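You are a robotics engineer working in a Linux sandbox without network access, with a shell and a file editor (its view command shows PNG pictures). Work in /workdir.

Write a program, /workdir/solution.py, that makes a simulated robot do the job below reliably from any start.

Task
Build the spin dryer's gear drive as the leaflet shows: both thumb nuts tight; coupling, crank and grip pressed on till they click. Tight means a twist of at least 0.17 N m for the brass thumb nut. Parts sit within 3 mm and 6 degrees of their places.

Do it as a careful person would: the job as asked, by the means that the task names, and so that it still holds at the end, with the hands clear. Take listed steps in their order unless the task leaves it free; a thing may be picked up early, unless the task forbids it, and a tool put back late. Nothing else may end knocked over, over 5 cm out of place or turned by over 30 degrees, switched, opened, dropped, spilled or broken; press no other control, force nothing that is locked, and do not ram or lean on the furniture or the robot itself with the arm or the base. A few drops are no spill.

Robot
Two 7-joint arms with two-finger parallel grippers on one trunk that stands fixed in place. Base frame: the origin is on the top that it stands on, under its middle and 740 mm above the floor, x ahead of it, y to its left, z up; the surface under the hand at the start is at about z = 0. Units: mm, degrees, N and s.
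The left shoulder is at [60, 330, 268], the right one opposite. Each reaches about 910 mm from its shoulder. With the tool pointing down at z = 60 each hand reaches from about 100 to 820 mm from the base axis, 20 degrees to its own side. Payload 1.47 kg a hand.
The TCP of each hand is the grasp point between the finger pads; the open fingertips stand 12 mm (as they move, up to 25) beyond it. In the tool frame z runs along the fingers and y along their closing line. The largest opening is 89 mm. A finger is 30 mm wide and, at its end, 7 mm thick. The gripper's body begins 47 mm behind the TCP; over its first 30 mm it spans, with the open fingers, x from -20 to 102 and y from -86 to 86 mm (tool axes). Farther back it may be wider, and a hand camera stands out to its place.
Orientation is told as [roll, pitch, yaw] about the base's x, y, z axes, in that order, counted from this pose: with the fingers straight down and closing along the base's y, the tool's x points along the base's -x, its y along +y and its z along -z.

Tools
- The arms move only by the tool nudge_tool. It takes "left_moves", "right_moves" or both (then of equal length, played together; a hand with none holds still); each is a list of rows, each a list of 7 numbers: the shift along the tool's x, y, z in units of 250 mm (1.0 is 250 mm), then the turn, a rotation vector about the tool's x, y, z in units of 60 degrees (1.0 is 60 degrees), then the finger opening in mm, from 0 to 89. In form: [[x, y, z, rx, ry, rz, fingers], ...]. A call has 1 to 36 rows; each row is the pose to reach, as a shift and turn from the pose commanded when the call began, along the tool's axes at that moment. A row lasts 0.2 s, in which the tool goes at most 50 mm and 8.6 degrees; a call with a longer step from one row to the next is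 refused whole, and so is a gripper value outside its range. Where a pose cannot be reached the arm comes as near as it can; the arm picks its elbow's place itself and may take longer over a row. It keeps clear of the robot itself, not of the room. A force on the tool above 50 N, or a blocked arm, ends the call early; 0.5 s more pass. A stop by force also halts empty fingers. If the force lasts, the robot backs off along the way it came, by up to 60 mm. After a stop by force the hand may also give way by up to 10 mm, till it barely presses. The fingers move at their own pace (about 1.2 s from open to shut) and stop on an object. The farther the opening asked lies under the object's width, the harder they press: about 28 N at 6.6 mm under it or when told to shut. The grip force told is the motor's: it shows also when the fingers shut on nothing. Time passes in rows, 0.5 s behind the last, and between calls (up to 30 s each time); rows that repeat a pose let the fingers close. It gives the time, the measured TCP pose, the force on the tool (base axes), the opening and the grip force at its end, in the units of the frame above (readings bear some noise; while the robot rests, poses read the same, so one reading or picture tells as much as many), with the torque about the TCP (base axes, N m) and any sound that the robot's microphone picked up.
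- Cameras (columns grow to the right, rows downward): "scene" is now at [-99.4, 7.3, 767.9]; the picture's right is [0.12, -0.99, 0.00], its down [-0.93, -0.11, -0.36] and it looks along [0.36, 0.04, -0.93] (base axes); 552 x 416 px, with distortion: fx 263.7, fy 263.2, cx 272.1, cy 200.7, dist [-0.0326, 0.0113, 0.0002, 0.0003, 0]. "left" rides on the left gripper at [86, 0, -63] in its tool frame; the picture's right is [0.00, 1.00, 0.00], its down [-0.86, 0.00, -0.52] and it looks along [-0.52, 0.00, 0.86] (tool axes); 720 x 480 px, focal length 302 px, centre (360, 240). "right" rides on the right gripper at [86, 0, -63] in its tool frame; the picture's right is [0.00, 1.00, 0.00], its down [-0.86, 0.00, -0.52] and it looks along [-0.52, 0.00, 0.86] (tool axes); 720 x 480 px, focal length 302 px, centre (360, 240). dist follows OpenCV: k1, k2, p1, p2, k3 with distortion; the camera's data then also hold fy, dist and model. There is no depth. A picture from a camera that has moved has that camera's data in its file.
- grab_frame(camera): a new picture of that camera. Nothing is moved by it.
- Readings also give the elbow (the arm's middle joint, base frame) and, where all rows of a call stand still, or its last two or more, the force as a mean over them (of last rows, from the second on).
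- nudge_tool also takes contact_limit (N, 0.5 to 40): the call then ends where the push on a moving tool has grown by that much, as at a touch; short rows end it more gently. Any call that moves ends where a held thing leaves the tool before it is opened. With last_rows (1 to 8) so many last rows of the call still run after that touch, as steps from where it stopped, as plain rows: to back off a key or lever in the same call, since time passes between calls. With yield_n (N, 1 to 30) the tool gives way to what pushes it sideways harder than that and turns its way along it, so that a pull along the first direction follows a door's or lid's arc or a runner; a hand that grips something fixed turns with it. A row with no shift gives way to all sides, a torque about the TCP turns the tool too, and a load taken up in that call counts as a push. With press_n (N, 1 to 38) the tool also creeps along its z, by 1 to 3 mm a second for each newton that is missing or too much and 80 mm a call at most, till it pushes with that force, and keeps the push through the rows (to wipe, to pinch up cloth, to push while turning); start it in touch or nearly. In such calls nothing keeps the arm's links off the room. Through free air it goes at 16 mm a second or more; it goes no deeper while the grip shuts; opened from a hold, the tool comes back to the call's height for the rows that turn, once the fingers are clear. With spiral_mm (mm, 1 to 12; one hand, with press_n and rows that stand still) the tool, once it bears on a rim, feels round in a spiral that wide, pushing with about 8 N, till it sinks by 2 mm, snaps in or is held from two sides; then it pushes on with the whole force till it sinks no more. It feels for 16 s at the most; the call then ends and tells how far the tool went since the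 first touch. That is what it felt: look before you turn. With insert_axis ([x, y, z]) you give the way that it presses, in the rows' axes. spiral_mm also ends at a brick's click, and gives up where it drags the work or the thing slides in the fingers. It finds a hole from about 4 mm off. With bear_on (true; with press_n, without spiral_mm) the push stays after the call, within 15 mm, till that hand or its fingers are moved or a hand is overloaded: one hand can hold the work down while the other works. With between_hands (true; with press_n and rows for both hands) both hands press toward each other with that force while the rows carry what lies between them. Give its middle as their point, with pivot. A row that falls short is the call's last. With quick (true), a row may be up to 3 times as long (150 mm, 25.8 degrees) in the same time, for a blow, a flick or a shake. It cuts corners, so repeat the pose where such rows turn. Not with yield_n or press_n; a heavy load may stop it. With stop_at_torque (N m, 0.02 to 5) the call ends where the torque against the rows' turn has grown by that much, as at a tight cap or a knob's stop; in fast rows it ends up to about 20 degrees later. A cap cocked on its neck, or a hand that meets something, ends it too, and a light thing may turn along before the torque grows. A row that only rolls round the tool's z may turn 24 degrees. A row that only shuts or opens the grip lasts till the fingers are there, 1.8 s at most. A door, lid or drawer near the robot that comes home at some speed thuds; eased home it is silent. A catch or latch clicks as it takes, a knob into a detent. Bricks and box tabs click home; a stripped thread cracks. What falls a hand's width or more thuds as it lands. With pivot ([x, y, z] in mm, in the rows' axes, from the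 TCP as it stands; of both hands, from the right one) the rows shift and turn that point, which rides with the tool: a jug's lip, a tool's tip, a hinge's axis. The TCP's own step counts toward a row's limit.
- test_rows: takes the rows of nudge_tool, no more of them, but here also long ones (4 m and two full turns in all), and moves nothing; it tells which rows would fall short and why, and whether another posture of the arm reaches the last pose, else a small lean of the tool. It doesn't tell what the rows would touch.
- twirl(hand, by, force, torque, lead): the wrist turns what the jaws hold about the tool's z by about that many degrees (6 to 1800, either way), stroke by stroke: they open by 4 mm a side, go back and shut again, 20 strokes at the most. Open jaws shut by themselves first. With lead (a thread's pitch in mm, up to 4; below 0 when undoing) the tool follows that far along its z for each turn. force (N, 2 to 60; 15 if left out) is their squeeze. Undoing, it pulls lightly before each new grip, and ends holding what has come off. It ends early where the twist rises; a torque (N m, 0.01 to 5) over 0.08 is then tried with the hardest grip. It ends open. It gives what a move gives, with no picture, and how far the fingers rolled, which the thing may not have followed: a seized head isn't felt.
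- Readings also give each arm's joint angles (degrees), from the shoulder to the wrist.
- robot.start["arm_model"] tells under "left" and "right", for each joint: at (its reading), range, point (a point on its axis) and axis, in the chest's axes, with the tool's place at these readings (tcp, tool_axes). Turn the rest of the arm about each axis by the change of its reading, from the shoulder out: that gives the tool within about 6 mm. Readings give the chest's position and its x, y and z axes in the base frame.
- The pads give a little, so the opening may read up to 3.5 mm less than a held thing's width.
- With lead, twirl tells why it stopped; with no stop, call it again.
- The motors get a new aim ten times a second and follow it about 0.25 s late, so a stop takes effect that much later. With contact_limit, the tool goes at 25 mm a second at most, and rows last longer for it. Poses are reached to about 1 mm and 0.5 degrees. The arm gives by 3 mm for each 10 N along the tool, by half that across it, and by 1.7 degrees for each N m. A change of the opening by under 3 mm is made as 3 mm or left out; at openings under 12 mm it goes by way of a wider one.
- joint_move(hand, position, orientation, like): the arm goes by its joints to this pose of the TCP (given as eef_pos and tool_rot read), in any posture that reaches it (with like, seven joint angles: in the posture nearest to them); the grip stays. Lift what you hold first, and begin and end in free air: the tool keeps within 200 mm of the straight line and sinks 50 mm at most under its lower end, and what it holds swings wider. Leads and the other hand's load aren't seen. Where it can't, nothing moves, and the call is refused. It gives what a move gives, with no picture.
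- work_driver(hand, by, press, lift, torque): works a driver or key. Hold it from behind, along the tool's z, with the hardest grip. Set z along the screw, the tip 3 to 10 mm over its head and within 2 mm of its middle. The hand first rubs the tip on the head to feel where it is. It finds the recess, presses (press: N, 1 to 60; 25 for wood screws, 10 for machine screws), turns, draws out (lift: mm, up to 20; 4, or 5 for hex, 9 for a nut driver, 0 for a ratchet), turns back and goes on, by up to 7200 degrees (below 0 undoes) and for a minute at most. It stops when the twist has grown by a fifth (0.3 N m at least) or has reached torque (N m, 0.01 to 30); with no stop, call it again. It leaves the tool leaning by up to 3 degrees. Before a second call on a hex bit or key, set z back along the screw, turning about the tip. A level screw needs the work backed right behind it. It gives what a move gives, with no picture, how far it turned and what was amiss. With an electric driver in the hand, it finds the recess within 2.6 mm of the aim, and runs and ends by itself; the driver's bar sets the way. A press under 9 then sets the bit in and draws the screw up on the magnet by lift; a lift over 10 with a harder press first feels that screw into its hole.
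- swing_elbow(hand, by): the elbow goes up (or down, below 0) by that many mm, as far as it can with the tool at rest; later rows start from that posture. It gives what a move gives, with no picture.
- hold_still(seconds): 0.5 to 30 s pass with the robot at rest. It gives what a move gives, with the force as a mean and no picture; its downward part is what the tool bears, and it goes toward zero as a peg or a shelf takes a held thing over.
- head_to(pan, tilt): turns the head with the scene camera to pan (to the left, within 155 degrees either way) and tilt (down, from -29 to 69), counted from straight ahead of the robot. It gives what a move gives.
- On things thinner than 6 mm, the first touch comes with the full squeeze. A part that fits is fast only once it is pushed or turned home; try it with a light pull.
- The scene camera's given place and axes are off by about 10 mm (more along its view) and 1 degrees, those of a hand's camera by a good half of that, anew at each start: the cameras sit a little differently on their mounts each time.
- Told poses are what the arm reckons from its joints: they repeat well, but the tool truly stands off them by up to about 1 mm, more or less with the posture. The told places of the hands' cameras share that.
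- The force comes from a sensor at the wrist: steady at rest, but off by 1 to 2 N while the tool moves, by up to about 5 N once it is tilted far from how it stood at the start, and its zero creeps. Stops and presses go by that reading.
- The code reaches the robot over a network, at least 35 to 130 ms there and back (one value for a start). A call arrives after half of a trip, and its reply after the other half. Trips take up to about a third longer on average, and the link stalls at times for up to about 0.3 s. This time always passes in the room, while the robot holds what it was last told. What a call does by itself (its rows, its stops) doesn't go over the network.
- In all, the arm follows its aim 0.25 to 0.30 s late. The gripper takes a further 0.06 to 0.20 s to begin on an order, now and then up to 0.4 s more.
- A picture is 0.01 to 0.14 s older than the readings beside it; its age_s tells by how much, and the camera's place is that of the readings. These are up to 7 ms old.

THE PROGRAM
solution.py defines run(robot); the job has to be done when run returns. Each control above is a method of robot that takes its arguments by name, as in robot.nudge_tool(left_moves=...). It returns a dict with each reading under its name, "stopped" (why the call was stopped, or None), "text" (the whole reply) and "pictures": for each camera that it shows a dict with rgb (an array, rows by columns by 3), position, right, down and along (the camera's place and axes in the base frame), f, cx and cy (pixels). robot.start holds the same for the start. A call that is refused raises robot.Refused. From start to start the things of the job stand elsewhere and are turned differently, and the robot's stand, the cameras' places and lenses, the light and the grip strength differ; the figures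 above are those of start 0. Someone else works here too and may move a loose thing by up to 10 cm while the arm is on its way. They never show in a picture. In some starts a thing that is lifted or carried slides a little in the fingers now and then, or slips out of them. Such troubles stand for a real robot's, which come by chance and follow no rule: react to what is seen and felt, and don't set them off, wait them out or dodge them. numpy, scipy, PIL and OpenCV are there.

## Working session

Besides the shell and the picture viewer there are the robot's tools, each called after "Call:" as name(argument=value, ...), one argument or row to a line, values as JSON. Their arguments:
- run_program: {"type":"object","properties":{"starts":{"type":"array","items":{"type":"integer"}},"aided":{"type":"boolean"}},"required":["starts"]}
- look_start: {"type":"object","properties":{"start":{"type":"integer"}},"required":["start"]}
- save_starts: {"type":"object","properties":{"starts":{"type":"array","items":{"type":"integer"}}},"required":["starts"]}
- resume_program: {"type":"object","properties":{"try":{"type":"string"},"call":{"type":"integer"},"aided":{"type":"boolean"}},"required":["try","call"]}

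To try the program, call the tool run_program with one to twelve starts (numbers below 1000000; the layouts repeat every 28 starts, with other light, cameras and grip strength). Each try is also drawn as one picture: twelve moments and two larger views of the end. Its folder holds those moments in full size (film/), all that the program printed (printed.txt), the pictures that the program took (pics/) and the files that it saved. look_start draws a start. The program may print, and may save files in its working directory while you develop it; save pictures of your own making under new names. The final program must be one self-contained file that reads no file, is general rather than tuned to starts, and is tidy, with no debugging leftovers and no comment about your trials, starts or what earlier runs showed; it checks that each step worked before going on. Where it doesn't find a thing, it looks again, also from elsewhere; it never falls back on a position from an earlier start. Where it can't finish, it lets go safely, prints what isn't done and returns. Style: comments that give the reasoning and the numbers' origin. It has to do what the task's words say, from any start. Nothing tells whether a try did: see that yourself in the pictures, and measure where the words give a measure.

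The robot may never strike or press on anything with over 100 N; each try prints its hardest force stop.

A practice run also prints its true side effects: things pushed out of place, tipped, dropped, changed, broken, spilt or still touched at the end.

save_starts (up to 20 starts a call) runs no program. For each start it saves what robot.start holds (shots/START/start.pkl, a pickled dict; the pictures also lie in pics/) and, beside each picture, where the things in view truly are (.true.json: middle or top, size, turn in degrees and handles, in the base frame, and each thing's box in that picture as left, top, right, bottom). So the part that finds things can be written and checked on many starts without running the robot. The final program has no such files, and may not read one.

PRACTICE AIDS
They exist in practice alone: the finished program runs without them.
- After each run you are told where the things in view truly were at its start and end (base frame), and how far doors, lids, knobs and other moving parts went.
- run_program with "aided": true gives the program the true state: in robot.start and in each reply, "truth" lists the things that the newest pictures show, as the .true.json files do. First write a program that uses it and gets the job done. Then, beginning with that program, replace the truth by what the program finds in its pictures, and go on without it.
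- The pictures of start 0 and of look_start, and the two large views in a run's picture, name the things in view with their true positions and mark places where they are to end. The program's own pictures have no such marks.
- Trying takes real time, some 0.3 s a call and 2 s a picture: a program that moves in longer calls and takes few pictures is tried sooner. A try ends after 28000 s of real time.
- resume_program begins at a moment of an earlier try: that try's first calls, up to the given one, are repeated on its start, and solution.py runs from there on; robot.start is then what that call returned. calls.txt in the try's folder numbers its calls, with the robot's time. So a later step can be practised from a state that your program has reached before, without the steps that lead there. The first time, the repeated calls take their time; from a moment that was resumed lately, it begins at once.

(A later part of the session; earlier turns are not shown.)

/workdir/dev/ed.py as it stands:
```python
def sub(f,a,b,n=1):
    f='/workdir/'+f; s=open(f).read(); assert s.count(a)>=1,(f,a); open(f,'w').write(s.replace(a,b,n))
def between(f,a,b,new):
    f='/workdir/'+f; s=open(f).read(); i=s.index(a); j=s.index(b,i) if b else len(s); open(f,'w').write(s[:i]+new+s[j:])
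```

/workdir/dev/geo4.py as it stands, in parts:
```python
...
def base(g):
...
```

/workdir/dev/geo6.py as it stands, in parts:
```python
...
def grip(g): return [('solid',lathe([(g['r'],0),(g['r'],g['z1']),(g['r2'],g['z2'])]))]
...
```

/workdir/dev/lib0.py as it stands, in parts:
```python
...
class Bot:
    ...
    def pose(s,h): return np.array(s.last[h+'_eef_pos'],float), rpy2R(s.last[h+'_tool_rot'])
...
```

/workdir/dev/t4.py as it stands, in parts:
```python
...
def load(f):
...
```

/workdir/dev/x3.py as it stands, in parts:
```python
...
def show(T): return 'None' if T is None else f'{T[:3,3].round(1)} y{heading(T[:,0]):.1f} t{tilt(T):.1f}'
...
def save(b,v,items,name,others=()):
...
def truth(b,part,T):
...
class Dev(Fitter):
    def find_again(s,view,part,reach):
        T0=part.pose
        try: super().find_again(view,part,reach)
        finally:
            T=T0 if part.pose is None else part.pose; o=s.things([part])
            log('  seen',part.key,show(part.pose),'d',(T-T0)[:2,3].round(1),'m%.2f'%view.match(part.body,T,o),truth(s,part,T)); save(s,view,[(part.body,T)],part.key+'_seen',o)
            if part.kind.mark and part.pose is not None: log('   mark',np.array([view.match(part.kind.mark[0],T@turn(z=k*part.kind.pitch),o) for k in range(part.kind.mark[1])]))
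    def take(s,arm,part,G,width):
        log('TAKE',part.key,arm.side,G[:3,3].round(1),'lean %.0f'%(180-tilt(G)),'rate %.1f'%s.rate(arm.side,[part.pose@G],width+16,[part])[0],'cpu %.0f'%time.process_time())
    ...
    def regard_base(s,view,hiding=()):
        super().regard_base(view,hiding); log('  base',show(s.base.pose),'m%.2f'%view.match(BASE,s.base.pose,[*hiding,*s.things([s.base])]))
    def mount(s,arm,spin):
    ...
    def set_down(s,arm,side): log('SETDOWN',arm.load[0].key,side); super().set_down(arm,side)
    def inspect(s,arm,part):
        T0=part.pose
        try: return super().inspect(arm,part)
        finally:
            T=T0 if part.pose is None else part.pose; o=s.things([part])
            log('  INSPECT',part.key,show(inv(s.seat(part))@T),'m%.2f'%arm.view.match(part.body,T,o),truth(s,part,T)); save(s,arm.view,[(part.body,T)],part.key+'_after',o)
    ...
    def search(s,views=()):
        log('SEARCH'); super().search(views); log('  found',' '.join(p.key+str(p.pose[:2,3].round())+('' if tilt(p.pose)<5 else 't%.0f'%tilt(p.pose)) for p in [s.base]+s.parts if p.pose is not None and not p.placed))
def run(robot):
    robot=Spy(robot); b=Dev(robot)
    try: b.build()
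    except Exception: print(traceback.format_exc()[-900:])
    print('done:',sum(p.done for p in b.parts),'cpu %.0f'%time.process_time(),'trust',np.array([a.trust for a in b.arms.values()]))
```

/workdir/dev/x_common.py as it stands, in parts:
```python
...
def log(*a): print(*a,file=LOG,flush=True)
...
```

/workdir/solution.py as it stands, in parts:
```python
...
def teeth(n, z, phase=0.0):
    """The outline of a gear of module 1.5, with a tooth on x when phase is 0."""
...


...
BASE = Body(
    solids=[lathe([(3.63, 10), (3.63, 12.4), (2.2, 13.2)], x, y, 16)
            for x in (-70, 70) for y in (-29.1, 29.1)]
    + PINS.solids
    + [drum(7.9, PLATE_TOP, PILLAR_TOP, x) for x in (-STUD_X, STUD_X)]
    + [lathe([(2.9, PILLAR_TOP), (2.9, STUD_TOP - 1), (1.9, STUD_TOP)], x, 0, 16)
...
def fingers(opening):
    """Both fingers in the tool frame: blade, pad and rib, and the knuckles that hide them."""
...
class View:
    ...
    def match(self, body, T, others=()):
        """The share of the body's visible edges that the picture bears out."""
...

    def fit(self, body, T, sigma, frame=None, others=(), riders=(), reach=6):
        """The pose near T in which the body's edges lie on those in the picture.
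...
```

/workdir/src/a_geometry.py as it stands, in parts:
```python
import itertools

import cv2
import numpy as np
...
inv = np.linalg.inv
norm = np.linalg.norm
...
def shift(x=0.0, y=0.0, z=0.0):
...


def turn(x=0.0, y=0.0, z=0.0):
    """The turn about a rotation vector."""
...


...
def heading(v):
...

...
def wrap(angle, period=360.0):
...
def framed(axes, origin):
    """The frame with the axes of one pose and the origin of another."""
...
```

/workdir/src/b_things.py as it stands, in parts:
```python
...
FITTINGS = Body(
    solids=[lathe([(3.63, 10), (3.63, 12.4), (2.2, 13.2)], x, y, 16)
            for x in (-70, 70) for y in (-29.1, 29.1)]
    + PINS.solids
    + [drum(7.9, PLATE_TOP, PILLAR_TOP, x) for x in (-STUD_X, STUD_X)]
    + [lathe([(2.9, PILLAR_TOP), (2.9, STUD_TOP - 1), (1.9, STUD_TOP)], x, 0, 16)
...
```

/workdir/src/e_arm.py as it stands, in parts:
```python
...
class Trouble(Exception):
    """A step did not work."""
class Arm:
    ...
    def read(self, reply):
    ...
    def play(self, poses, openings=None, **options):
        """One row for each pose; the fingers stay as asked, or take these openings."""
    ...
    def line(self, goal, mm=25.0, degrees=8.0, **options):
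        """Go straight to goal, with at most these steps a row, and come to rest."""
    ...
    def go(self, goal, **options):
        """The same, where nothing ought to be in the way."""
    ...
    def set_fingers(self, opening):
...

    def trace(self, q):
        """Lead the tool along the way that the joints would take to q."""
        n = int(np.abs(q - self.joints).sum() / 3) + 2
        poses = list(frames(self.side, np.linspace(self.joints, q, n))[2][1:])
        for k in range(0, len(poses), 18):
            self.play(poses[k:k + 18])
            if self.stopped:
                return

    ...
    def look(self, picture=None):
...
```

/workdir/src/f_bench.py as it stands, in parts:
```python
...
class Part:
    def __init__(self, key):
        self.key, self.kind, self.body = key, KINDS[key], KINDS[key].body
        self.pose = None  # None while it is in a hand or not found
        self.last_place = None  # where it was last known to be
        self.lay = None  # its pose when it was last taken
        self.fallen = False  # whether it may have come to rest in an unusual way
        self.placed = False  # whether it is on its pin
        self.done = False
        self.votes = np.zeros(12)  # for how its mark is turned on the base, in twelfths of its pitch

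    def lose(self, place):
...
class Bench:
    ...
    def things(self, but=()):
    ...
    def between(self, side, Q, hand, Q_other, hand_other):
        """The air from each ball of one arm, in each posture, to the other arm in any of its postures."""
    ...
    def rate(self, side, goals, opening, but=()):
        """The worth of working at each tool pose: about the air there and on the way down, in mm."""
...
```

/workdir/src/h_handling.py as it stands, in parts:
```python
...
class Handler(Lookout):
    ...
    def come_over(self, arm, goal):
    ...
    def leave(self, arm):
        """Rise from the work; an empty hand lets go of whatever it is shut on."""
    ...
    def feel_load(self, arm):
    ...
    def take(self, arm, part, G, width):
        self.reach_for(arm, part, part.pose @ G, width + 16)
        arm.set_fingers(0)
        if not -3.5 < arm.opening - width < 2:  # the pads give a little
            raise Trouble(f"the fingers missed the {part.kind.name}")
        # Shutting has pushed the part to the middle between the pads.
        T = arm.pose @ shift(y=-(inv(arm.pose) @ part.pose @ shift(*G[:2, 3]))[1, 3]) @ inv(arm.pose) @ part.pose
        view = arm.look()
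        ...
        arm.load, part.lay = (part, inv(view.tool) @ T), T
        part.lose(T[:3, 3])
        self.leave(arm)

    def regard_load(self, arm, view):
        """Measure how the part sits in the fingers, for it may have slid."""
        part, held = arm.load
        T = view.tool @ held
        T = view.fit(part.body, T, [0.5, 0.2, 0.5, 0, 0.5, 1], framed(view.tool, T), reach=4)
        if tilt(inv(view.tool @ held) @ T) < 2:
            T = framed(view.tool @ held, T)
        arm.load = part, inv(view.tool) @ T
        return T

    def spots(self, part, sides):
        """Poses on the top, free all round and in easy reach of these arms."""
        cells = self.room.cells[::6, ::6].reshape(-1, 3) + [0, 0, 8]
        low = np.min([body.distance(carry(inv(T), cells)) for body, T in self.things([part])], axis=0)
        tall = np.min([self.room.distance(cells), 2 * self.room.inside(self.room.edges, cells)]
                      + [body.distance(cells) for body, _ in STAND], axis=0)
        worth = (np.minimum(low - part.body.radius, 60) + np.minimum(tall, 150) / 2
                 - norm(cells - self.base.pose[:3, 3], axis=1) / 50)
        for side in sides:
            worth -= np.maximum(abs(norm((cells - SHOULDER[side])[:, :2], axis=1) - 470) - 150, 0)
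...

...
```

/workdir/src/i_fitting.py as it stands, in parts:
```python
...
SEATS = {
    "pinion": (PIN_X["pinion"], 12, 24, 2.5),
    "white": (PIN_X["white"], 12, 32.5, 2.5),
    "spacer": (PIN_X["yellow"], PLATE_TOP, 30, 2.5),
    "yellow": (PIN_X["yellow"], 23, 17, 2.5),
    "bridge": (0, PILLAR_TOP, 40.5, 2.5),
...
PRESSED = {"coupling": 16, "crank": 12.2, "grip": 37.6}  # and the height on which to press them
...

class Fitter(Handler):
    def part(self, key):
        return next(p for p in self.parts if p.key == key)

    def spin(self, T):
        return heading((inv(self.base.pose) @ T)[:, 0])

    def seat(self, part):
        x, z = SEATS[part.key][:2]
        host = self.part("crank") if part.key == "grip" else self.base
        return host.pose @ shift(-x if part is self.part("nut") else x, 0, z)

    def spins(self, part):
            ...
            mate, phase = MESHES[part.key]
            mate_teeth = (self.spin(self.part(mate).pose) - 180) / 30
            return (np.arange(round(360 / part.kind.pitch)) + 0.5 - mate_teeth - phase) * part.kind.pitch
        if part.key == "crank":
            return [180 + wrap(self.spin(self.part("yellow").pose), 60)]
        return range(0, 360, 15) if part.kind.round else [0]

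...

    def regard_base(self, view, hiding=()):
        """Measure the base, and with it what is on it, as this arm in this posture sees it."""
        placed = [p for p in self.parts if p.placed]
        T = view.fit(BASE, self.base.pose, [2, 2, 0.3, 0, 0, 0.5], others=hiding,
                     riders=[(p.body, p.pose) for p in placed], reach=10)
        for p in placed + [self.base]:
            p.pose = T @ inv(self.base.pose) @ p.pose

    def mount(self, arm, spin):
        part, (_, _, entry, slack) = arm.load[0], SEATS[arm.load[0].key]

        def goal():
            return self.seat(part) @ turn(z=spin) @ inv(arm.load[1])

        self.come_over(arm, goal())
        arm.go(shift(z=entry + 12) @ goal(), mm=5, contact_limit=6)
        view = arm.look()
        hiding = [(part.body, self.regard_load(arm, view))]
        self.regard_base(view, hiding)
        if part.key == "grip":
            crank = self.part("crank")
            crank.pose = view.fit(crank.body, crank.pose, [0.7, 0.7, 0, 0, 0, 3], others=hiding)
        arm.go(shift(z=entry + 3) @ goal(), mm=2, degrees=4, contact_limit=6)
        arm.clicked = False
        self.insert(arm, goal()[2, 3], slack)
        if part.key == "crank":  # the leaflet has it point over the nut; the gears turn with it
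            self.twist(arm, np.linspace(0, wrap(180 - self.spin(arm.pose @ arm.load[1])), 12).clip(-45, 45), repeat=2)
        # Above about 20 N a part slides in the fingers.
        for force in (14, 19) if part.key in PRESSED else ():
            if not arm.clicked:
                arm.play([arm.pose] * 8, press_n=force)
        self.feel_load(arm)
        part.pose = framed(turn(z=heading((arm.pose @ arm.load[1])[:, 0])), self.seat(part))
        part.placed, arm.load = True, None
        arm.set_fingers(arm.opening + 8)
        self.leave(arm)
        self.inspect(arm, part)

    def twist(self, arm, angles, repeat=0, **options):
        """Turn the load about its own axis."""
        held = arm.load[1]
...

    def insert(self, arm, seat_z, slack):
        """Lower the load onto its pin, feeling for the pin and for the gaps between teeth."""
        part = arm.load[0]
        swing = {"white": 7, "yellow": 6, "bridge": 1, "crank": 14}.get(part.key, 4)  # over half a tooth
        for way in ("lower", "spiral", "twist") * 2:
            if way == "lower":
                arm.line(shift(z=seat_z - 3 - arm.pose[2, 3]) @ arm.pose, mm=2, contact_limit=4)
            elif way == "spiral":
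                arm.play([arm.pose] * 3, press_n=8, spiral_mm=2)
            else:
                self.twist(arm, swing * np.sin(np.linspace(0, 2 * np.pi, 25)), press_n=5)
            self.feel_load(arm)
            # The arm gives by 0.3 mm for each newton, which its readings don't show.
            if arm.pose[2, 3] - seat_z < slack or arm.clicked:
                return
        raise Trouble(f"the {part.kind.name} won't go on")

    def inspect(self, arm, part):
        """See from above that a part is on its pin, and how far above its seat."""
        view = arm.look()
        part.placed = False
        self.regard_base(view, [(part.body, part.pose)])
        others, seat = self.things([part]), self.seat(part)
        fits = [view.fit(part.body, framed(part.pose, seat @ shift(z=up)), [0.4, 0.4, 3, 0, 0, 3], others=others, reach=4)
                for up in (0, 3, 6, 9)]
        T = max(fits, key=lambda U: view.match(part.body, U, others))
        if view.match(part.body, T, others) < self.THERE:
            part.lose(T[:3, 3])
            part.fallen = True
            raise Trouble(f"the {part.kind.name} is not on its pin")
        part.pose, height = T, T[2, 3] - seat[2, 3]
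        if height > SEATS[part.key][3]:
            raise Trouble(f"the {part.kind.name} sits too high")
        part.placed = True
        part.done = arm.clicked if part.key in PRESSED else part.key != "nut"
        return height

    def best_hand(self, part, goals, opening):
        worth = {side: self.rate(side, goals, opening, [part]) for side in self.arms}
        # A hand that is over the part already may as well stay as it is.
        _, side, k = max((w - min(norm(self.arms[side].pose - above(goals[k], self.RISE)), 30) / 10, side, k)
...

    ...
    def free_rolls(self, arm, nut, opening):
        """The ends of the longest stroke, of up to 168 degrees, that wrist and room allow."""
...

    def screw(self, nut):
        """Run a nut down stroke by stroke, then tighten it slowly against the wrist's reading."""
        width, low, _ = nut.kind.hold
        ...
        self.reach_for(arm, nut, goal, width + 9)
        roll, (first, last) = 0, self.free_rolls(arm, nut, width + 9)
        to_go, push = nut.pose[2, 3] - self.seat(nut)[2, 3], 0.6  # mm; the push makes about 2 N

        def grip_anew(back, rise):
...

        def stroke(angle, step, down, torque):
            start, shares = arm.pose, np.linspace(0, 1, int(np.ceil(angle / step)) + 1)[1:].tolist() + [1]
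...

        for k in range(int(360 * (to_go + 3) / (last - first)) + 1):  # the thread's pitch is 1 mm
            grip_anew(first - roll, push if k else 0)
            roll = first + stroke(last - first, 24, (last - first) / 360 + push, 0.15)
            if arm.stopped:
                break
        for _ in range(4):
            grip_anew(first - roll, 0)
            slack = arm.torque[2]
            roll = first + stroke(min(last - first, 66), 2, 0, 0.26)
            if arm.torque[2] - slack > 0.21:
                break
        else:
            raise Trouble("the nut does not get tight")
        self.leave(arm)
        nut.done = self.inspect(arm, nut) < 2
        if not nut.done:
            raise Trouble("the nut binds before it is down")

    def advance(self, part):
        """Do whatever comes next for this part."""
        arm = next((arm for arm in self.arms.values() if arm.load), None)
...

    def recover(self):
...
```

```bash
cd /workdir && cat > /tmp/e2.py <<'E'
exec(open('/workdir/dev/ed.py').read())
sub('src/a_geometry.py',"import itertools\n","import itertools\nimport re\n")
sub('src/f_bench.py',"        self.votes = np.zeros(12)  # for how its mark is turned on the base, in twelfths of its pitch\n","        self.votes = 0j  # how its mark is turned on the base: one pitch is a full turn of this number\n")
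f='src/i_fitting.py'
between(f,'    def spin(self, T):','    def seat(self, part):','''    def spin(self, T):
        return heading((inv(self.base.pose) @ T)[:, 0])

    def mark_spin(self, key):
        part = self.part(key)
        return np.angle(part.votes) / (2 * np.pi) * part.kind.mark[1]

''')
sub(f,'(self.spin(self.part(mate).pose) - 180) / 30','(self.mark_spin(mate) - 180) / 30')
sub(f,'return [180 + wrap(self.spin(self.part("yellow").pose), 60)]','return [180 + self.mark_spin("yellow")]')
between(f,'    def regard_base(self, view, hiding=()):','    def twist(self','''    def regard_base(self, view, hiding=()):
        """Measure the base, and with it what is on it, as this arm in this posture sees it."""
        placed = [p for p in self.parts if p.placed]
        level = shift(z=-self.base.pose[2, 3])
        T = view.fit(FITTINGS, level @ self.base.pose, [1, 1, 0.3, 0, 0, 0.3], others=hiding,
                     riders=[(p.body, level @ p.pose) for p in placed])
        for p in placed + [self.base]:
            p.pose = T @ inv(self.base.pose) @ p.pose
        for part in [p for p in placed if p.kind.mark]:
            self.regard_mark(view, part, [*hiding, *self.things([part])])

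    def regard_mark(self, view, part, others):
        """Teeth are faint in one picture, so all pictures vote on them, the newer ones more."""
        (mark, pitch), shares = part.kind.mark, np.arange(8) / 8
        fits = [view.match(mark, framed(self.base.pose, part.pose) @ turn(z=s * pitch), others) for s in shares]
        part.votes = 0.7 * part.votes + np.dot(fits, np.exp(2j * np.pi * shares))

    def mount(self, arm, spin):
        part, (_, _, entry, slack) = arm.load[0], SEATS[arm.load[0].key]

        def goal():
            return self.seat(part) @ turn(z=spin) @ inv(arm.load[1])

        self.come_over(arm, goal())
        stands = [shift(z=entry + 12) @ goal()]
        if part.key == "bridge":  # right over its place it would hide the whole base
            stands = [stands[0] @ shift(y=y) for y in (-45, 45)]
        arm.go(stands[np.argmax(self.rate(arm.side, stands, arm.opening))], mm=5, contact_limit=6)
        view = arm.look()
        hiding = [(part.body, self.regard_load(arm, view))]
        self.regard_base(view, hiding)
        if part.key == "grip":
            crank = self.part("crank")
            crank.pose = view.fit(crank.body, crank.pose, [0.7, 0.7, 0, 0, 0, 3], others=hiding)
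        if norm((goal() - arm.pose)[:2, 3]) > 5:
            arm.go(shift(z=entry + 12) @ goal(), mm=5, contact_limit=6)
        arm.go(shift(z=entry + 3) @ goal(), mm=2, degrees=4, contact_limit=6)
        arm.clicked = False
        self.insert(arm, goal()[2, 3], slack)
        if part.key == "crank":  # the leaflet has it point over the nut; the gears turn with it
            self.twist(arm, np.linspace(0, wrap(180 - self.spin(arm.pose @ arm.load[1])), 12).clip(-45, 45), repeat=2)
        # Above about 20 N a part slides in the fingers.
        for force in (14, 19) if part.key in PRESSED else ():
            if not arm.clicked:
                arm.play([arm.pose] * 8, press_n=force)
        self.feel_load(arm)
        part.pose = framed(turn(z=heading((arm.pose @ arm.load[1])[:, 0])), self.seat(part))
        part.placed, part.votes, arm.load = True, 0j, None
        arm.set_fingers(arm.opening + 8)
        self.leave(arm)
        self.inspect(arm.look(), part)
        part.done = arm.clicked if part.key in PRESSED else part.key != "nut"

''')
between(f,'    def insert(self, arm, seat_z, slack):','    def best_hand(','''    def insert(self, arm, seat_z, slack):
        """Lower the load onto its pin, feeling for the pin and for the gaps between teeth."""
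        part = arm.load[0]
        swing = {"white": 7, "yellow": 6, "bridge": 1, "crank": 14}.get(part.key, 4)  # over half a tooth
        for wide, way in itertools.product((1, 2), ("lower", "spiral", "twist")):
            if way == "lower":
                arm.line(shift(z=seat_z - 3 - arm.pose[2, 3]) @ arm.pose, mm=2, contact_limit=4)
            elif way == "spiral":
                arm.play([arm.pose] * 3, press_n=8, spiral_mm=1 + wide)
            else:
                self.twist(arm, wide * swing * np.sin(np.linspace(0, 2 * np.pi, 25)), press_n=5)
            self.feel_load(arm)
            # The arm gives by 0.3 mm for each newton, which its readings don't show.
            if arm.pose[2, 3] - seat_z < slack or arm.clicked:
                return
        raise Trouble(f"the {part.kind.name} won't go on")

    def inspect(self, view, part):
        """See that a part is on its pin, and how far above its seat."""
        part.placed = False
        self.regard_base(view, [(part.body, part.pose)])
        others, seat = self.things([part]), self.seat(part)
        fits = [view.fit(part.body, framed(part.pose, seat @ shift(z=up)), [0.4, 0.4, 3, 0, 0, 3], others=others, reach=4)
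                for up in (0, 3, 6, 9)]
        T = max(fits, key=lambda U: view.match(part.body, U, others))
        if view.match(part.body, T, others) < self.THERE:
            part.lose(T[:3, 3])
            part.fallen = True
            raise Trouble(f"the {part.kind.name} is not on its pin")
        part.pose, height = T, T[2, 3] - seat[2, 3]
        if height > SEATS[part.key][3]:
            raise Trouble(f"the {part.kind.name} sits too high")
        part.placed = True
        if part.kind.mark:
            self.regard_mark(view, part, others)
        return height

    def find_again(self, view, part, reach):
        if part.placed:
            self.inspect(view, part)
        else:
            super().find_again(view, part, reach)

''')
sub(f,'''        self.leave(arm)
        self.inspect(arm, part)
        if not part.done:''','''        self.leave(arm)
        self.inspect(arm.look(), part)
        part.done = arm.clicked
        if not part.done:''')
between(f,'''        for _ in range(4):
            grip_anew(first - roll, 0)''','    def advance(','''        for _ in range(4):
            grip_anew(first - roll, 0)
            start = arm.pose
            twist = arm.tighten(min(last - first, 90), self.TIGHT)
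            roll = first + heading((inv(start) @ arm.pose)[:, 0])
            if twist > 0.8 * self.TIGHT:
                break
        else:
            raise Trouble("the nut does not get tight")
        self.leave(arm)
        nut.done = self.inspect(arm.look(), nut) < 2
        if not nut.done:
            raise Trouble("the nut binds before it is down")

''')
between(f,'        def stroke(angle, step, down, torque):','        for _ in range(4):','''        for k in range(int(360 * (to_go + 3) / (last - first)) + 1):  # the thread's pitch is 1 mm
            grip_anew(first - roll, push if k else 0)
            start, stroke = arm.pose, last - first
            shares = np.linspace(0, 1, int(np.ceil(stroke / 24)) + 1)[1:].tolist() + [1]
            arm.play([start @ shift(z=s * (stroke / 360 + push)) @ turn(z=s * stroke) for s in shares], stop_at_torque=0.15)
            roll = first + (heading((inv(start) @ arm.pose)[:, 0]) + 6) % 360 - 6
            if arm.stopped:
                break
''')
sub(f,'self.free_rolls(arm, nut, width + 9)','self.free_rolls(arm, nut, width + 13)')
sub(f,'''"""Run a nut down stroke by stroke, then tighten it slowly against the wrist's reading."""''','''"""Run a nut down in quick strokes, then tighten it with the hardest grip."""''')
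sub(f,'class Fitter(Handler):\n','class Fitter(Handler):\n    TIGHT = 0.26  # N m: half as much again as the task asks, for the wrist reads to about 0.04\n\n')
sub('src/e_arm.py','''    def trace(self, q):''','''    def tighten(self, by, torque):
        """Turn a nut on by that many degrees at the most; the twist that it took, if it stopped."""
        self.read(self.robot.twirl(hand=self.side, by=float(by), torque=torque, lead=1.0))
        self.asked = self.opening
        slipped_at = re.search(r"at about ([\\d.]+) N m", self.stopped or "")
        return float(slipped_at[1]) if slipped_at else torque * ("torque asked" in (self.stopped or ""))

    def trace(self, q):''')
# slides
between('src/h_handling.py','    def regard_load(self, arm, view):','    def spots(','''    def regard_load(self, arm, view):
        """Measure how the part sits in the fingers, for it may have slid or swung between the pads."""
        part, held = arm.load

        def fitted(guess, sigma, reach):
            T = view.tool @ guess
            return view.fit(part.body, T, sigma, framed(view.tool, T), reach=reach)

        T = fitted(held, [0.5, 0.2, 0.5, 0, 0, 1], 4)
        down = -view.tool[2, :3] * [1, 0, 1]
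        slid = max((fitted(shift(*by * down) @ shift(z=20) @ turn(y=swing) @ shift(z=-20) @ held, [2, 0.2, 2, 0, 5, 1], 6)
                    for by in (-4, 0, 4, 8, 12) for swing in (-16, -8, -2, 2, 8, 16)),
                   key=lambda U: view.match(part.body, U))
        if view.match(part.body, slid) > view.match(part.body, T) + 0.1:
            T = slid
        arm.load = part, inv(view.tool) @ T
        return T

''')
# dev hooks
f='dev/x3.py'
sub(f,"            if part.kind.mark and part.pose is not None: log('   mark',np.array([view.match(part.kind.mark[0],T@turn(z=k*part.kind.pitch),o) for k in range(part.kind.mark[1])]))\n","")
sub(f,"        T0=part.pose\n        try: super().find_again","        T0=part.pose\n        if part.placed: return super().find_again(view,part,reach)\n        try: super().find_again")
sub(f,"'m%.2f'%view.match(BASE,s.base.pose,[*hiding,*s.things([s.base])]))","'m%.2f'%view.match(FITTINGS,s.base.pose,[*hiding,*s.things([s.base])]),' '.join(f'{p.key}:{s.mark_spin(p.key):.0f}({abs(p.votes):.2f})' for p in s.parts if p.placed and p.kind.mark))")
between(f,"    def inspect(s,arm,part):","    def screw(","""    def inspect(s,view,part):
        T0=part.pose
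        try: return super().inspect(view,part)
        finally:
            T=T0 if part.pose is None else part.pose; o=s.things([part])
            log('  INSPECT',part.key,show(inv(s.seat(part))@T),'m%.2f'%view.match(part.body,T,o),truth(s,part,T)); save(s,view,[(part.body,T)],part.key+'_after',o)
""")
sub(f,"        log('SEARCH'); super()","        s.searches=getattr(s,'searches',0)+1\n        if s.searches>6: raise RuntimeError('too many searches')\n        log('SEARCH'); super()")
sub(f,"def run(robot):","""    def recover(s):
        s.troubles=getattr(s,'troubles',0)+1
        super().recover()
        if s.troubles>8: raise RuntimeError('too many troubles')
def run(robot):""")
E
python3 /tmp/e2.py && dev/build.sh dev/x_common.py dev/x3.py && python3 -m pyflakes solution.py 2>/dev/null | head
```

```text
(no output)
```

Call:
run_program(
  starts=[6],
  aided=true,
)

```text
start 6: the program ran to its end; ended at 1631 s after 793 calls; force stops 0; side effects: none; picture: runs/019_start6/film.png
truly, at the start (base frame, mm): red pinion middle [395.0, -112.0, 28.0], turned 104.0 degrees; white double gear middle [28.0, -88.0, 16.0], turned 80.0 degrees; black spacer middle [77.0, 112.0, 7.0], turned 45.0 degrees; yellow crank gear middle [274.0, 232.0, 31.0], turned 157.0 degrees; silver bridge plate middle [352.0, -272.0, 18.0], turned -98.0 degrees; brass thumb nut middle [236.0, -315.0, 7.0], turned 0.0 degrees; brass thumb nut middle [489.0, -273.0, 7.0], turned 137.0 degrees; green coupling middle [206.0, -76.0, 8.0], turned -167.0 degrees; grey crank middle [386.0, -3.0, 11.0], turned -166.0 degrees; black crank grip middle [142.0, -230.0, 11.0], turned -10.0 degrees; gear drive leaflet middle [561.0, 28.0, 133.0], turned -71.0 degrees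; bridge rest middle [352.0, -274.0, 7.0], turned -98.0 degrees; yellow spares bin middle [483.0, -601.0, 35.0], turned -82.0 degrees; yellow spares bin middle [692.0, -530.0, 35.0], turned -76.0 degrees
truly, at the end (base frame, mm): white double gear middle [294.0, -67.0, 28.0], turned 64.0 degrees; yellow crank gear middle [285.0, -30.0, 54.0], turned 37.0 degrees; silver bridge plate middle [291.0, -60.0, 48.0], turned -76.0 degrees; brass thumb nut middle [312.0, -146.0, 58.0], turned -47.0 degrees; brass thumb nut middle [271.0, 25.0, 58.0], turned -120.0 degrees; grey crank middle [278.0, 1.0, 92.0], turned -78.0 degrees; black crank grip middle [271.0, 32.0, 103.0], turned -2.0 degrees; yellow spares bin middle [426.0, 537.0, 35.0], turned -79.0 degrees; yellow spares bin middle [210.0, 496.0, 35.0], turned -74.0 degrees
the black crank grip is not on its pin
the black crank grip is not where it was
not found: black crank grip
not found: black crank grip
not found: black crank grip
not found: black crank grip
Traceback (most recent call last):
  File "solution.py", line 1808, in run
    try: b.build()
         ~~~~~~~^^
  File "solution.py", line 1686, in build
    self.advance(part)
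    ~~~~~~~~~~~~^^^^^^
  File "solution.py", line 1662, in advance
    return self.search([self.study(one) for one in self.arms.values()
           ~~~~~~~~~~~^^^^^^^^^^^^^^^^^^^^^^^^^^^^^^^^^^^^^^^^^^^^^^^
  File "solution.py", line 1800, in search
    if s.searches>6: raise RuntimeError('too many searches')
                     ^^^^^^^^^^^^^^^^^^^^^^^^^^^^^^^^^^^^^^^
RuntimeError: too many searches

done: 9 cpu 169 trust [0.95 0.94]
```

```bash
cd /workdir && grep -v "^#" runs/019_start6/log.txt | cut -c1-190 | head -130
```

```text
SEARCH
  found base[291. -60.] pinion[ 395. -115.] white[ 29. -89.] spacer[ 79. 110.] yellow[273. 233.] bridge[ 351. -271.] nut[ 489. -274.] nut[ 235. -316.] coupling[205. -76.] crank[361. -29.]t90
TAKE pinion right [ 0.   0.  39.5] lean 0 rate 16.6 cpu 15
  seen pinion [ 394.1 -110.9    0. ] y13.5 t0.0 d [-0.4  4.5] m0.79 TRUTH d[-0.9  1.1  0. ] y104.0 t0 z[0.0, 56.0]
  seen pinion [ 394.7 -111.1    0. ] y14.4 t0.0 d [ 0.6 -0.2] m0.57 TRUTH d[-0.3  0.9  0. ] y104.0 t0 z[0.0, 56.0]
  held [-0.5  0.3 39.4] m0.49 TRUTH d[ -0.2   1.4 -79. ] y104.0 t0 z[79.0, 136.0]
MOUNT pinion spin 15 rate 16.9
  load [-0.5  0.3 39.5] [0. 0. 0.] m0.41 TRUTH d[ 0.7  0.2 -0.2] y27.0 t0 z[48.0, 104.0]
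  base [291.9 -60.    0.1] y-76.5 t0.0 m0.61 
  insert to z 51.5
  gap -0.4 side [-0.4 -0.7]
  base [291.7 -60.   -0.1] y-76.5 t0.0 m0.65 
  INSPECT pinion [0.1 0.1 0.1] y13.9 t0.0 m0.69 TRUTH d[0.1 0.2 0.1] y28.0 t0 z[12.0, 68.0]
TAKE white left [ 0.   0.  47.2] lean 0 rate 8.3 cpu 19
  seen white [ 28.2 -88.7   0. ] y-4.7 t0.0 d [-0.6  0.2] m0.72 TRUTH d[ 0.2 -0.7  0. ] y80.0 t0 z[0.0, 32.0]
  seen white [ 28.2 -88.4   0. ] y-4.5 t0.0 d [0.1 0.2] m0.61 TRUTH d[ 0.2 -0.4  0. ] y80.0 t0 z[0.0, 32.0]
  held [-0.  -0.1 47.4] m0.71 TRUTH d[ -0.2  -0.4 -80. ] y80.0 t0 z[80.0, 112.0]
MOUNT white spin 68 rate 22.1
  load [-0.1 -0.1 47.4] [-0.   0.   0.1] m0.72 TRUTH d[ 0.2 -0.7 -0.7] y76.0 t0 z[57.0, 90.0]
  base [291.5 -60.7   0.1] y-76.6 t0.0 m0.54 pinion:14(0.57)
  insert to z 59.6
  gap -0.4 side [ 0.1 -0.2]
  base [291.7 -60.7   0. ] y-76.6 t0.0 m0.51 pinion:14(0.64)
  INSPECT white [ 0.2 -0.3  0.1] y67.7 t0.0 m0.75 TRUTH d[-0.  -0.4  0.1] y76.0 t0 z[12.0, 44.0]
TAKE spacer right [ 3.5  6.1 28.9] lean 0 rate 17.8 cpu 24
  seen spacer [ 76.6 111.6  -0. ] y-0.3 t0.0 d [-1.9  1.3] m0.81 TRUTH d[-0.4 -0.4 -0.6] y45.0 t0 z[0.0, 13.0]
  seen spacer [ 76.3 111.2  -0. ] y-0.1 t0.0 d [-0.3 -0.3] m0.66 TRUTH d[-0.7 -0.8 -0.6] y45.0 t0 z[0.0, 13.0]
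  held [-7.2 -0.3 29.1] m0.47 TRUTH d[ -1.5  -1.1 -81.6] y45.0 t0 z[81.0, 94.0]
MOUNT spacer spin 120 rate 8.9
  load [-9.4 -0.4 30.8] [-0.  -1.7 -0. ] m0.63 TRUTH d[-0.1 -1.8 -2.2] y89.0 t0 z[53.0, 66.0]
  base [291.6 -59.7   0.1] y-76.6 t0.0 m0.52 pinion:-14(0.72) white:4(0.19)
  insert to z 41.1
  gap -2.7 side [-0.5 -1.8]
  base [291.2 -59.2   0.1] y-76.5 t0.0 m0.63 pinion:-14(0.88) white:3(0.43)
  INSPECT spacer [ 0.  -0.1 -0.2] y120.0 t0.0 m0.67 TRUTH d[-0.8  0.8 -0.8] y89.0 t0 z[10.0, 23.0]
TAKE yellow right [ 0.   0.  55.5] lean 0 rate 25.6 cpu 29
  seen yellow [272.7 233.7   0. ] y-2.6 t0.0 d [-0.5  0.9] m0.75 TRUTH d[-1.3  1.7  0. ] y157.0 t0 z[0.0, 62.0]
  seen yellow [273.1 233.2   0. ] y-2.7 t0.0 d [ 0.4 -0.5] m0.63 TRUTH d[-0.9  1.2  0. ] y157.0 t0 z[0.0, 62.0]
  held [ 0.3 -0.1 55.2] m0.66 TRUTH d[ -0.7   0.4 -80. ] y157.0 t0 z[80.0, 142.0]
MOUNT yellow spin 309 rate 21.6
  load [ 0.6 -0.1 54.8] [-0.   0.  -0.1] m0.70 TRUTH d[-0.1  0.4 -0.4] y33.0 t0 z[52.0, 115.0]
  base [291.5 -60.1   0.1] y-76.5 t0.0 m0.72 pinion:-15(0.89) white:4(0.50)
  insert to z 77.9
  gap -0.2 side [0.1 0.7]
  base [291.7 -60.    0.1] y-76.5 t0.0 m0.72 pinion:14(1.08) white:2(0.56)
  INSPECT yellow [-0.   0.1  0.1] y-51.2 t0.0 m0.78 TRUTH d[-0.1  0.2  0.2] y32.0 t0 z[23.0, 85.0]
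TAKE bridge right [ 0.   0.  26.6] lean 0 rate 14.0 cpu 32
  seen bridge [ 352.1 -271.7   14. ] y-97.5 t0.0 d [ 0.6 -0.8] m0.86 TRUTH d[ 0.1  0.3 -0.5] y-98.0 t0 z[14.0, 21.0]
  seen bridge [ 352.4 -270.5   14. ] y-97.4 t0.0 d [0.2 1.1] m0.70 TRUTH d[ 0.4  1.5 -0.5] y-98.0 t0 z[14.0, 21.0]
  held [-0.3 -0.1 26.9] m0.75 TRUTH d[ -1.   -0.3 -80.5] y-97.0 t0 z[94.0, 101.0]
MOUNT bridge spin 0 rate 20.2
  load [-0.1 -0.  26.8] [-0. -0.  0.] m0.74 TRUTH d[-0.6 -0.4 -0.1] y-76.0 t0 z[97.0, 104.0]
  base [290.9 -59.9   0.1] y-76.6 t0.0 m0.53 pinion:14(1.02) white:2(0.68) yellow:-11(0.65)
  insert to z 71.5
  gap 0.4 side [ 0.5 -0.4]
  base [291.1 -60.4   0. ] y-76.5 t0.0 m0.66 pinion:14(0.71) white:2(0.47) yellow:-10(0.83)
  INSPECT bridge [-0.7 -0.3  0.8] y0.2 t0.0 m0.86 TRUTH d[-0.3  0.2 -0. ] y-76.0 t0 z[45.0, 52.0]
TAKE nut right [ 0.   0.  28.4] lean 0 rate 16.9 cpu 36
  seen nut [ 488.4 -271.9    0. ] y0.5 t0.0 d [-0.1  2.3] m0.85 TRUTH d[-0.6  1.1 -0.5] y137.0 t0 z[0.0, 13.0]
  seen nut [ 489.  -271.9    0. ] y-0.0 t0.0 d [ 0.5 -0. ] m0.61 TRUTH d[-0.   1.1 -0.5] y137.0 t0 z[0.0, 13.0]
  held [ 0.1  0.  28.6] m0.62 TRUTH d[ -1.    0.8 -79.5] y137.0 t0 z[80.0, 93.0]
MOUNT nut spin 195 rate 11.5
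  load [ 0.3 -0.1 28.4] [ 0.  0. -0.] m0.68 TRUTH d[-0.2 -0.2  0.2] y-105.0 t0 z[75.0, 88.0]
  base [291.2 -60.3  -0.1] y-76.6 t0.0 m0.48 pinion:13(0.71) white:2(0.33) yellow:-14(0.68)
  insert to z 80.4
  gap 6.2 side [-0.2  0.5]
  base [291.4 -60.2   0.5] y-76.6 t0.0 m0.51 pinion:13(1.04) white:2(0.23) yellow:-12(0.83)
  INSPECT nut [-0.  -0.   5.7] y-165.2 t0.0 m0.79 TRUTH d[-0.   0.4  0.7] y-106.0 t0 z[58.0, 71.0]
SCREW
  base [291.3 -60.4   0.7] y-76.6 t0.0 m0.49 pinion:13(1.14) white:2(0.16) yellow:-11(1.03)
  INSPECT nut [-0.  -0.1  5.7] y-165.4 t0.0 m0.78 TRUTH d[-0.1  0.3  0.9] y-106.0 t0 z[58.0, 71.0]
  base [291.1 -60.4   0. ] y-76.7 t0.0 m0.48 pinion:13(0.95) white:2(0.11) yellow:-15(0.74)
  INSPECT nut [0.4 0.1 6.3] y-165.4 t0.0 m0.67 TRUTH d[ 0.  -0.1  0.8] y-106.0 t0 z[58.0, 71.0]
  base [291.8 -60.1  -0. ] y-76.6 t0.0 m0.55 pinion:13(0.67) white:2(0.08) yellow:-12(0.83)
  INSPECT nut [-0.1  0.2  0.6] y-165.4 t0.0 m0.75 TRUTH d[0.5 0.6 1.1] y-120.0 t0 z[52.0, 65.0]
TAKE nut left [ 0.   0.  28.4] lean 0 rate 20.3 cpu 39
  seen nut [ 234.9 -315.     0. ] y-0.2 t0.0 d [-0.5  0.6] m0.86 TRUTH d[-1.1  0.  -0.5] y0.0 t0 z[0.0, 13.0]
  seen nut [ 235.2 -315.1    0. ] y-0.2 t0.0 d [ 0.2 -0.1] m0.64 TRUTH d[-0.8 -0.1 -0.5] y0.0 t0 z[0.0, 13.0]
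  held [-0.1 -0.1 28.7] m0.66 TRUTH d[ -0.2  -0.3 -78.5] y-2.0 t1 z[79.0, 92.0]
MOUNT nut spin 45 rate 13.2
  load [-0.2 -0.1 29. ] [-0. -0.  0.] m0.70 TRUTH d[-0.3  0.4  0.1] y-33.0 t1 z[75.0, 88.0]
  base [291.7 -60.2  -0.3] y-76.7 t0.0 m0.52 pinion:13(0.77) white:2(0.06) yellow:-13(0.75)
  insert to z 80.7
  gap 6.0 side [-0.1  0. ]
  base [291.4 -60.3   0.1] y-76.7 t0.0 m0.50 pinion:12(0.97) white:2(0.04) yellow:-12(0.80)
  INSPECT nut [-0.1 -0.1  5.9] y44.7 t0.0 m0.82 TRUTH d[-0.4  0.1  0.5] y-35.0 t0 z[58.0, 71.0]
SCREW
  base [291.4 -60.5   0. ] y-76.7 t0.0 m0.61 pinion:13(1.32) white:2(0.03) yellow:-12(0.81)
  INSPECT nut [-0.2  0.   5.7] y44.9 t0.0 m0.86 TRUTH d[-0.3  0.1  0.2] y-35.0 t0 z[58.0, 71.0]
  base [292.1 -60.1  -0.4] y-76.8 t0.0 m0.53 pinion:13(1.28) white:2(0.02) yellow:-13(0.59)
  INSPECT nut [ 0.  -0.1  6.1] y44.8 t0.0 m0.71 TRUTH d[0.2 0.2 0.2] y-35.0 t0 z[58.0, 71.0]
  base [292.1 -61.1   0. ] y-76.8 t0.0 m0.59 pinion:13(0.89) white:2(0.01) yellow:-13(0.41)
  INSPECT nut [0.2 0.2 0.4] y44.7 t0.0 m0.82 TRUTH d[ 0.5 -0.9  0.9] y-47.0 t0 z[52.0, 65.0]
TAKE coupling left [ 0.   0.  28.5] lean 0 rate 16.8 cpu 44
  seen coupling [205.9 -76.2   0. ] y74.1 t0.0 d [ 1. -0.] m0.65 TRUTH d[-0.1 -0.2  0. ] y-167.0 t0 z[0.0, 16.0]
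  seen coupling [206.4 -76.3   0. ] y71.1 t0.0 d [ 0.5 -0.1] m0.54 TRUTH d[ 0.4 -0.3  0. ] y-167.0 t0 z[0.0, 16.0]
  held [-0.1  0.  29.1] m0.45 TRUTH d[ -0.9   0.5 -79. ] y-167.0 t0 z[79.0, 95.0]
MOUNT coupling spin 165 rate 25.5
  load [-0.2  0.  29.1] [ 0. -0. -0.] m0.52 TRUTH d[ 0.1 -0.1 -0. ] y-151.0 t0 z[80.0, 96.0]
  base [291.6 -60.7  -0.4] y-76.7 t0.0 m0.51 pinion:13(1.00) white:2(0.01) yellow:-13(0.45)
  insert to z 87.7
  gap 8.4 side [0.  0.5]
  base [291.2 -60.3  -0.3] y-76.7 t0.0 m0.57 pinion:12(1.01) white:2(0.01) yellow:-12(0.70)
  INSPECT coupling [-0.   0.2  4.8] y165.6 t0.0 m0.66 TRUTH d[-0.4 -0.1  0.5] y-150.0 t1 z[63.0, 79.0]
PRESS coupling
  base [291.3 -60.9  -0.1] y-76.6 t0.0 m0.69 pinion:12(0.71) white:2(0.00) yellow:-14(0.77)
  INSPECT coupling [-0.1  0.1  5. ] y166.6 t0.0 m0.64 TRUTH d[-0.4 -0.7  1. ] y-150.0 t1 z[63.0, 79.0]
  base [291.1 -61.1   0.1] y-76.6 t0.0 m0.71 pinion:12(0.50) white:2(0.00) yellow:-13(0.75)
  INSPECT coupling [0.  0.1 0.8] y166.5 t0.0 m0.71 TRUTH d[-0.5 -0.9  1.8] y-151.0 t0 z[58.0, 74.0]
TAKE crank left [ 18.9 -19.    5.3] lean 90 rate 8.9 cpu 46
  seen crank [362.6 -28.9  12. ] y13.6 t90.0 d [ 1.2 -0.3] m0.64 TRUTH d[ 3.2 -1.5  1. ] y-166.0 t90 z[-4.0, 26.0]
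  seen crank [362.6 -28.7  12. ] y13.6 t90.0 d [-0.   0.2] m0.57 TRUTH d[ 3.2 -1.4  1. ] y-166.0 t90 z[-4.0, 26.0]
  held [-25.8  -0.    8. ] m0.23 TRUTH d[ 17.7   8.6 -76. ] y-166.0 t90 z[73.0, 102.0]
SETDOWN crank left
  load [-25.7  -0.    8.1] [ 0.   0.  -0.3] m0.24 TRUTH d[0.4 6.9 0.5] y-21.0 t89 z[15.0, 46.0]
TAKE crank left [ 28.1 -16.4   5.4] lean 90 rate 20.5 cpu 50
  seen crank [  54.9 -161.8   12. ] y159.0 t90.0 d [1.5 5.2] m0.60 TRUTH d[ 2.6 11.9  1. ] y-21.0 t90 z[-4.0, 26.0]
  seen crank [  55.6 -161.9   12. ] y158.6 t90.0 d [ 0.7 -0.2] m0.69 TRUTH d[ 3.3 11.9  1. ] y-21.0 t90 z[-4.0, 26.0]
  held [29.3 -1.1 15.3] m0.23 TRUTH d[  1.5   8.1 -78. ] y-21.0 t90 z[75.0, 105.0]
SETDOWN crank left
  load [29.5 -1.2 15.5] [-0.   0.   0.1] m0.20 TRUTH d[-1.4 -7.7 -0.2] y159.0 t90 z[18.0, 47.0]
TAKE crank right [ 61.  -21.5  40.1] lean 55 rate 23.2 cpu 54
  seen crank [  57.8 -154.    12. ] y-21.9 t90.0 d [-1.1 -4. ] m0.58 TRUTH d[ -2.9 -12.1   1. ] y159.0 t90 z[-4.0, 26.0]
  seen crank [  57.6 -154.2   12. ] y-22.9 t90.0 d [-0.1 -0.2] m0.46 TRUTH d[ -2.9 -12.8   1. ] y159.0 t90 z[-4.0, 26.0]
  held [-20.6 -62.1  41.4] m0.57 TRUTH d[-15.2 -33.8 -70.9] y158.0 t90 z[68.0, 98.0]
SETDOWN crank left
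  load [-20.2 -62.2  40.9] [ 0.   0.  -0.9] m0.73 TRUTH d[-2.8  0.7 -0.3] y-180.0 t0 z[23.0, 61.0]
TAKE crank right [ 0.   0.  28.4] lean 0 rate 23.9 cpu 57
  seen crank [302.6 150.4   0. ] y-0.4 t0.0 d [1.5 0.4] m0.61 TRUTH d[-2.5  1.4 -0.2] y180.0 t0 z[0.0, 38.0]
  seen crank [302.8 150.    0. ] y-0.2 t0.0 d [ 0.2 -0.3] m0.62 TRUTH d[-2.3  1.  -0.2] y180.0 t0 z[0.0, 38.0]
```

View /workdir/runs/019_start6/film.png

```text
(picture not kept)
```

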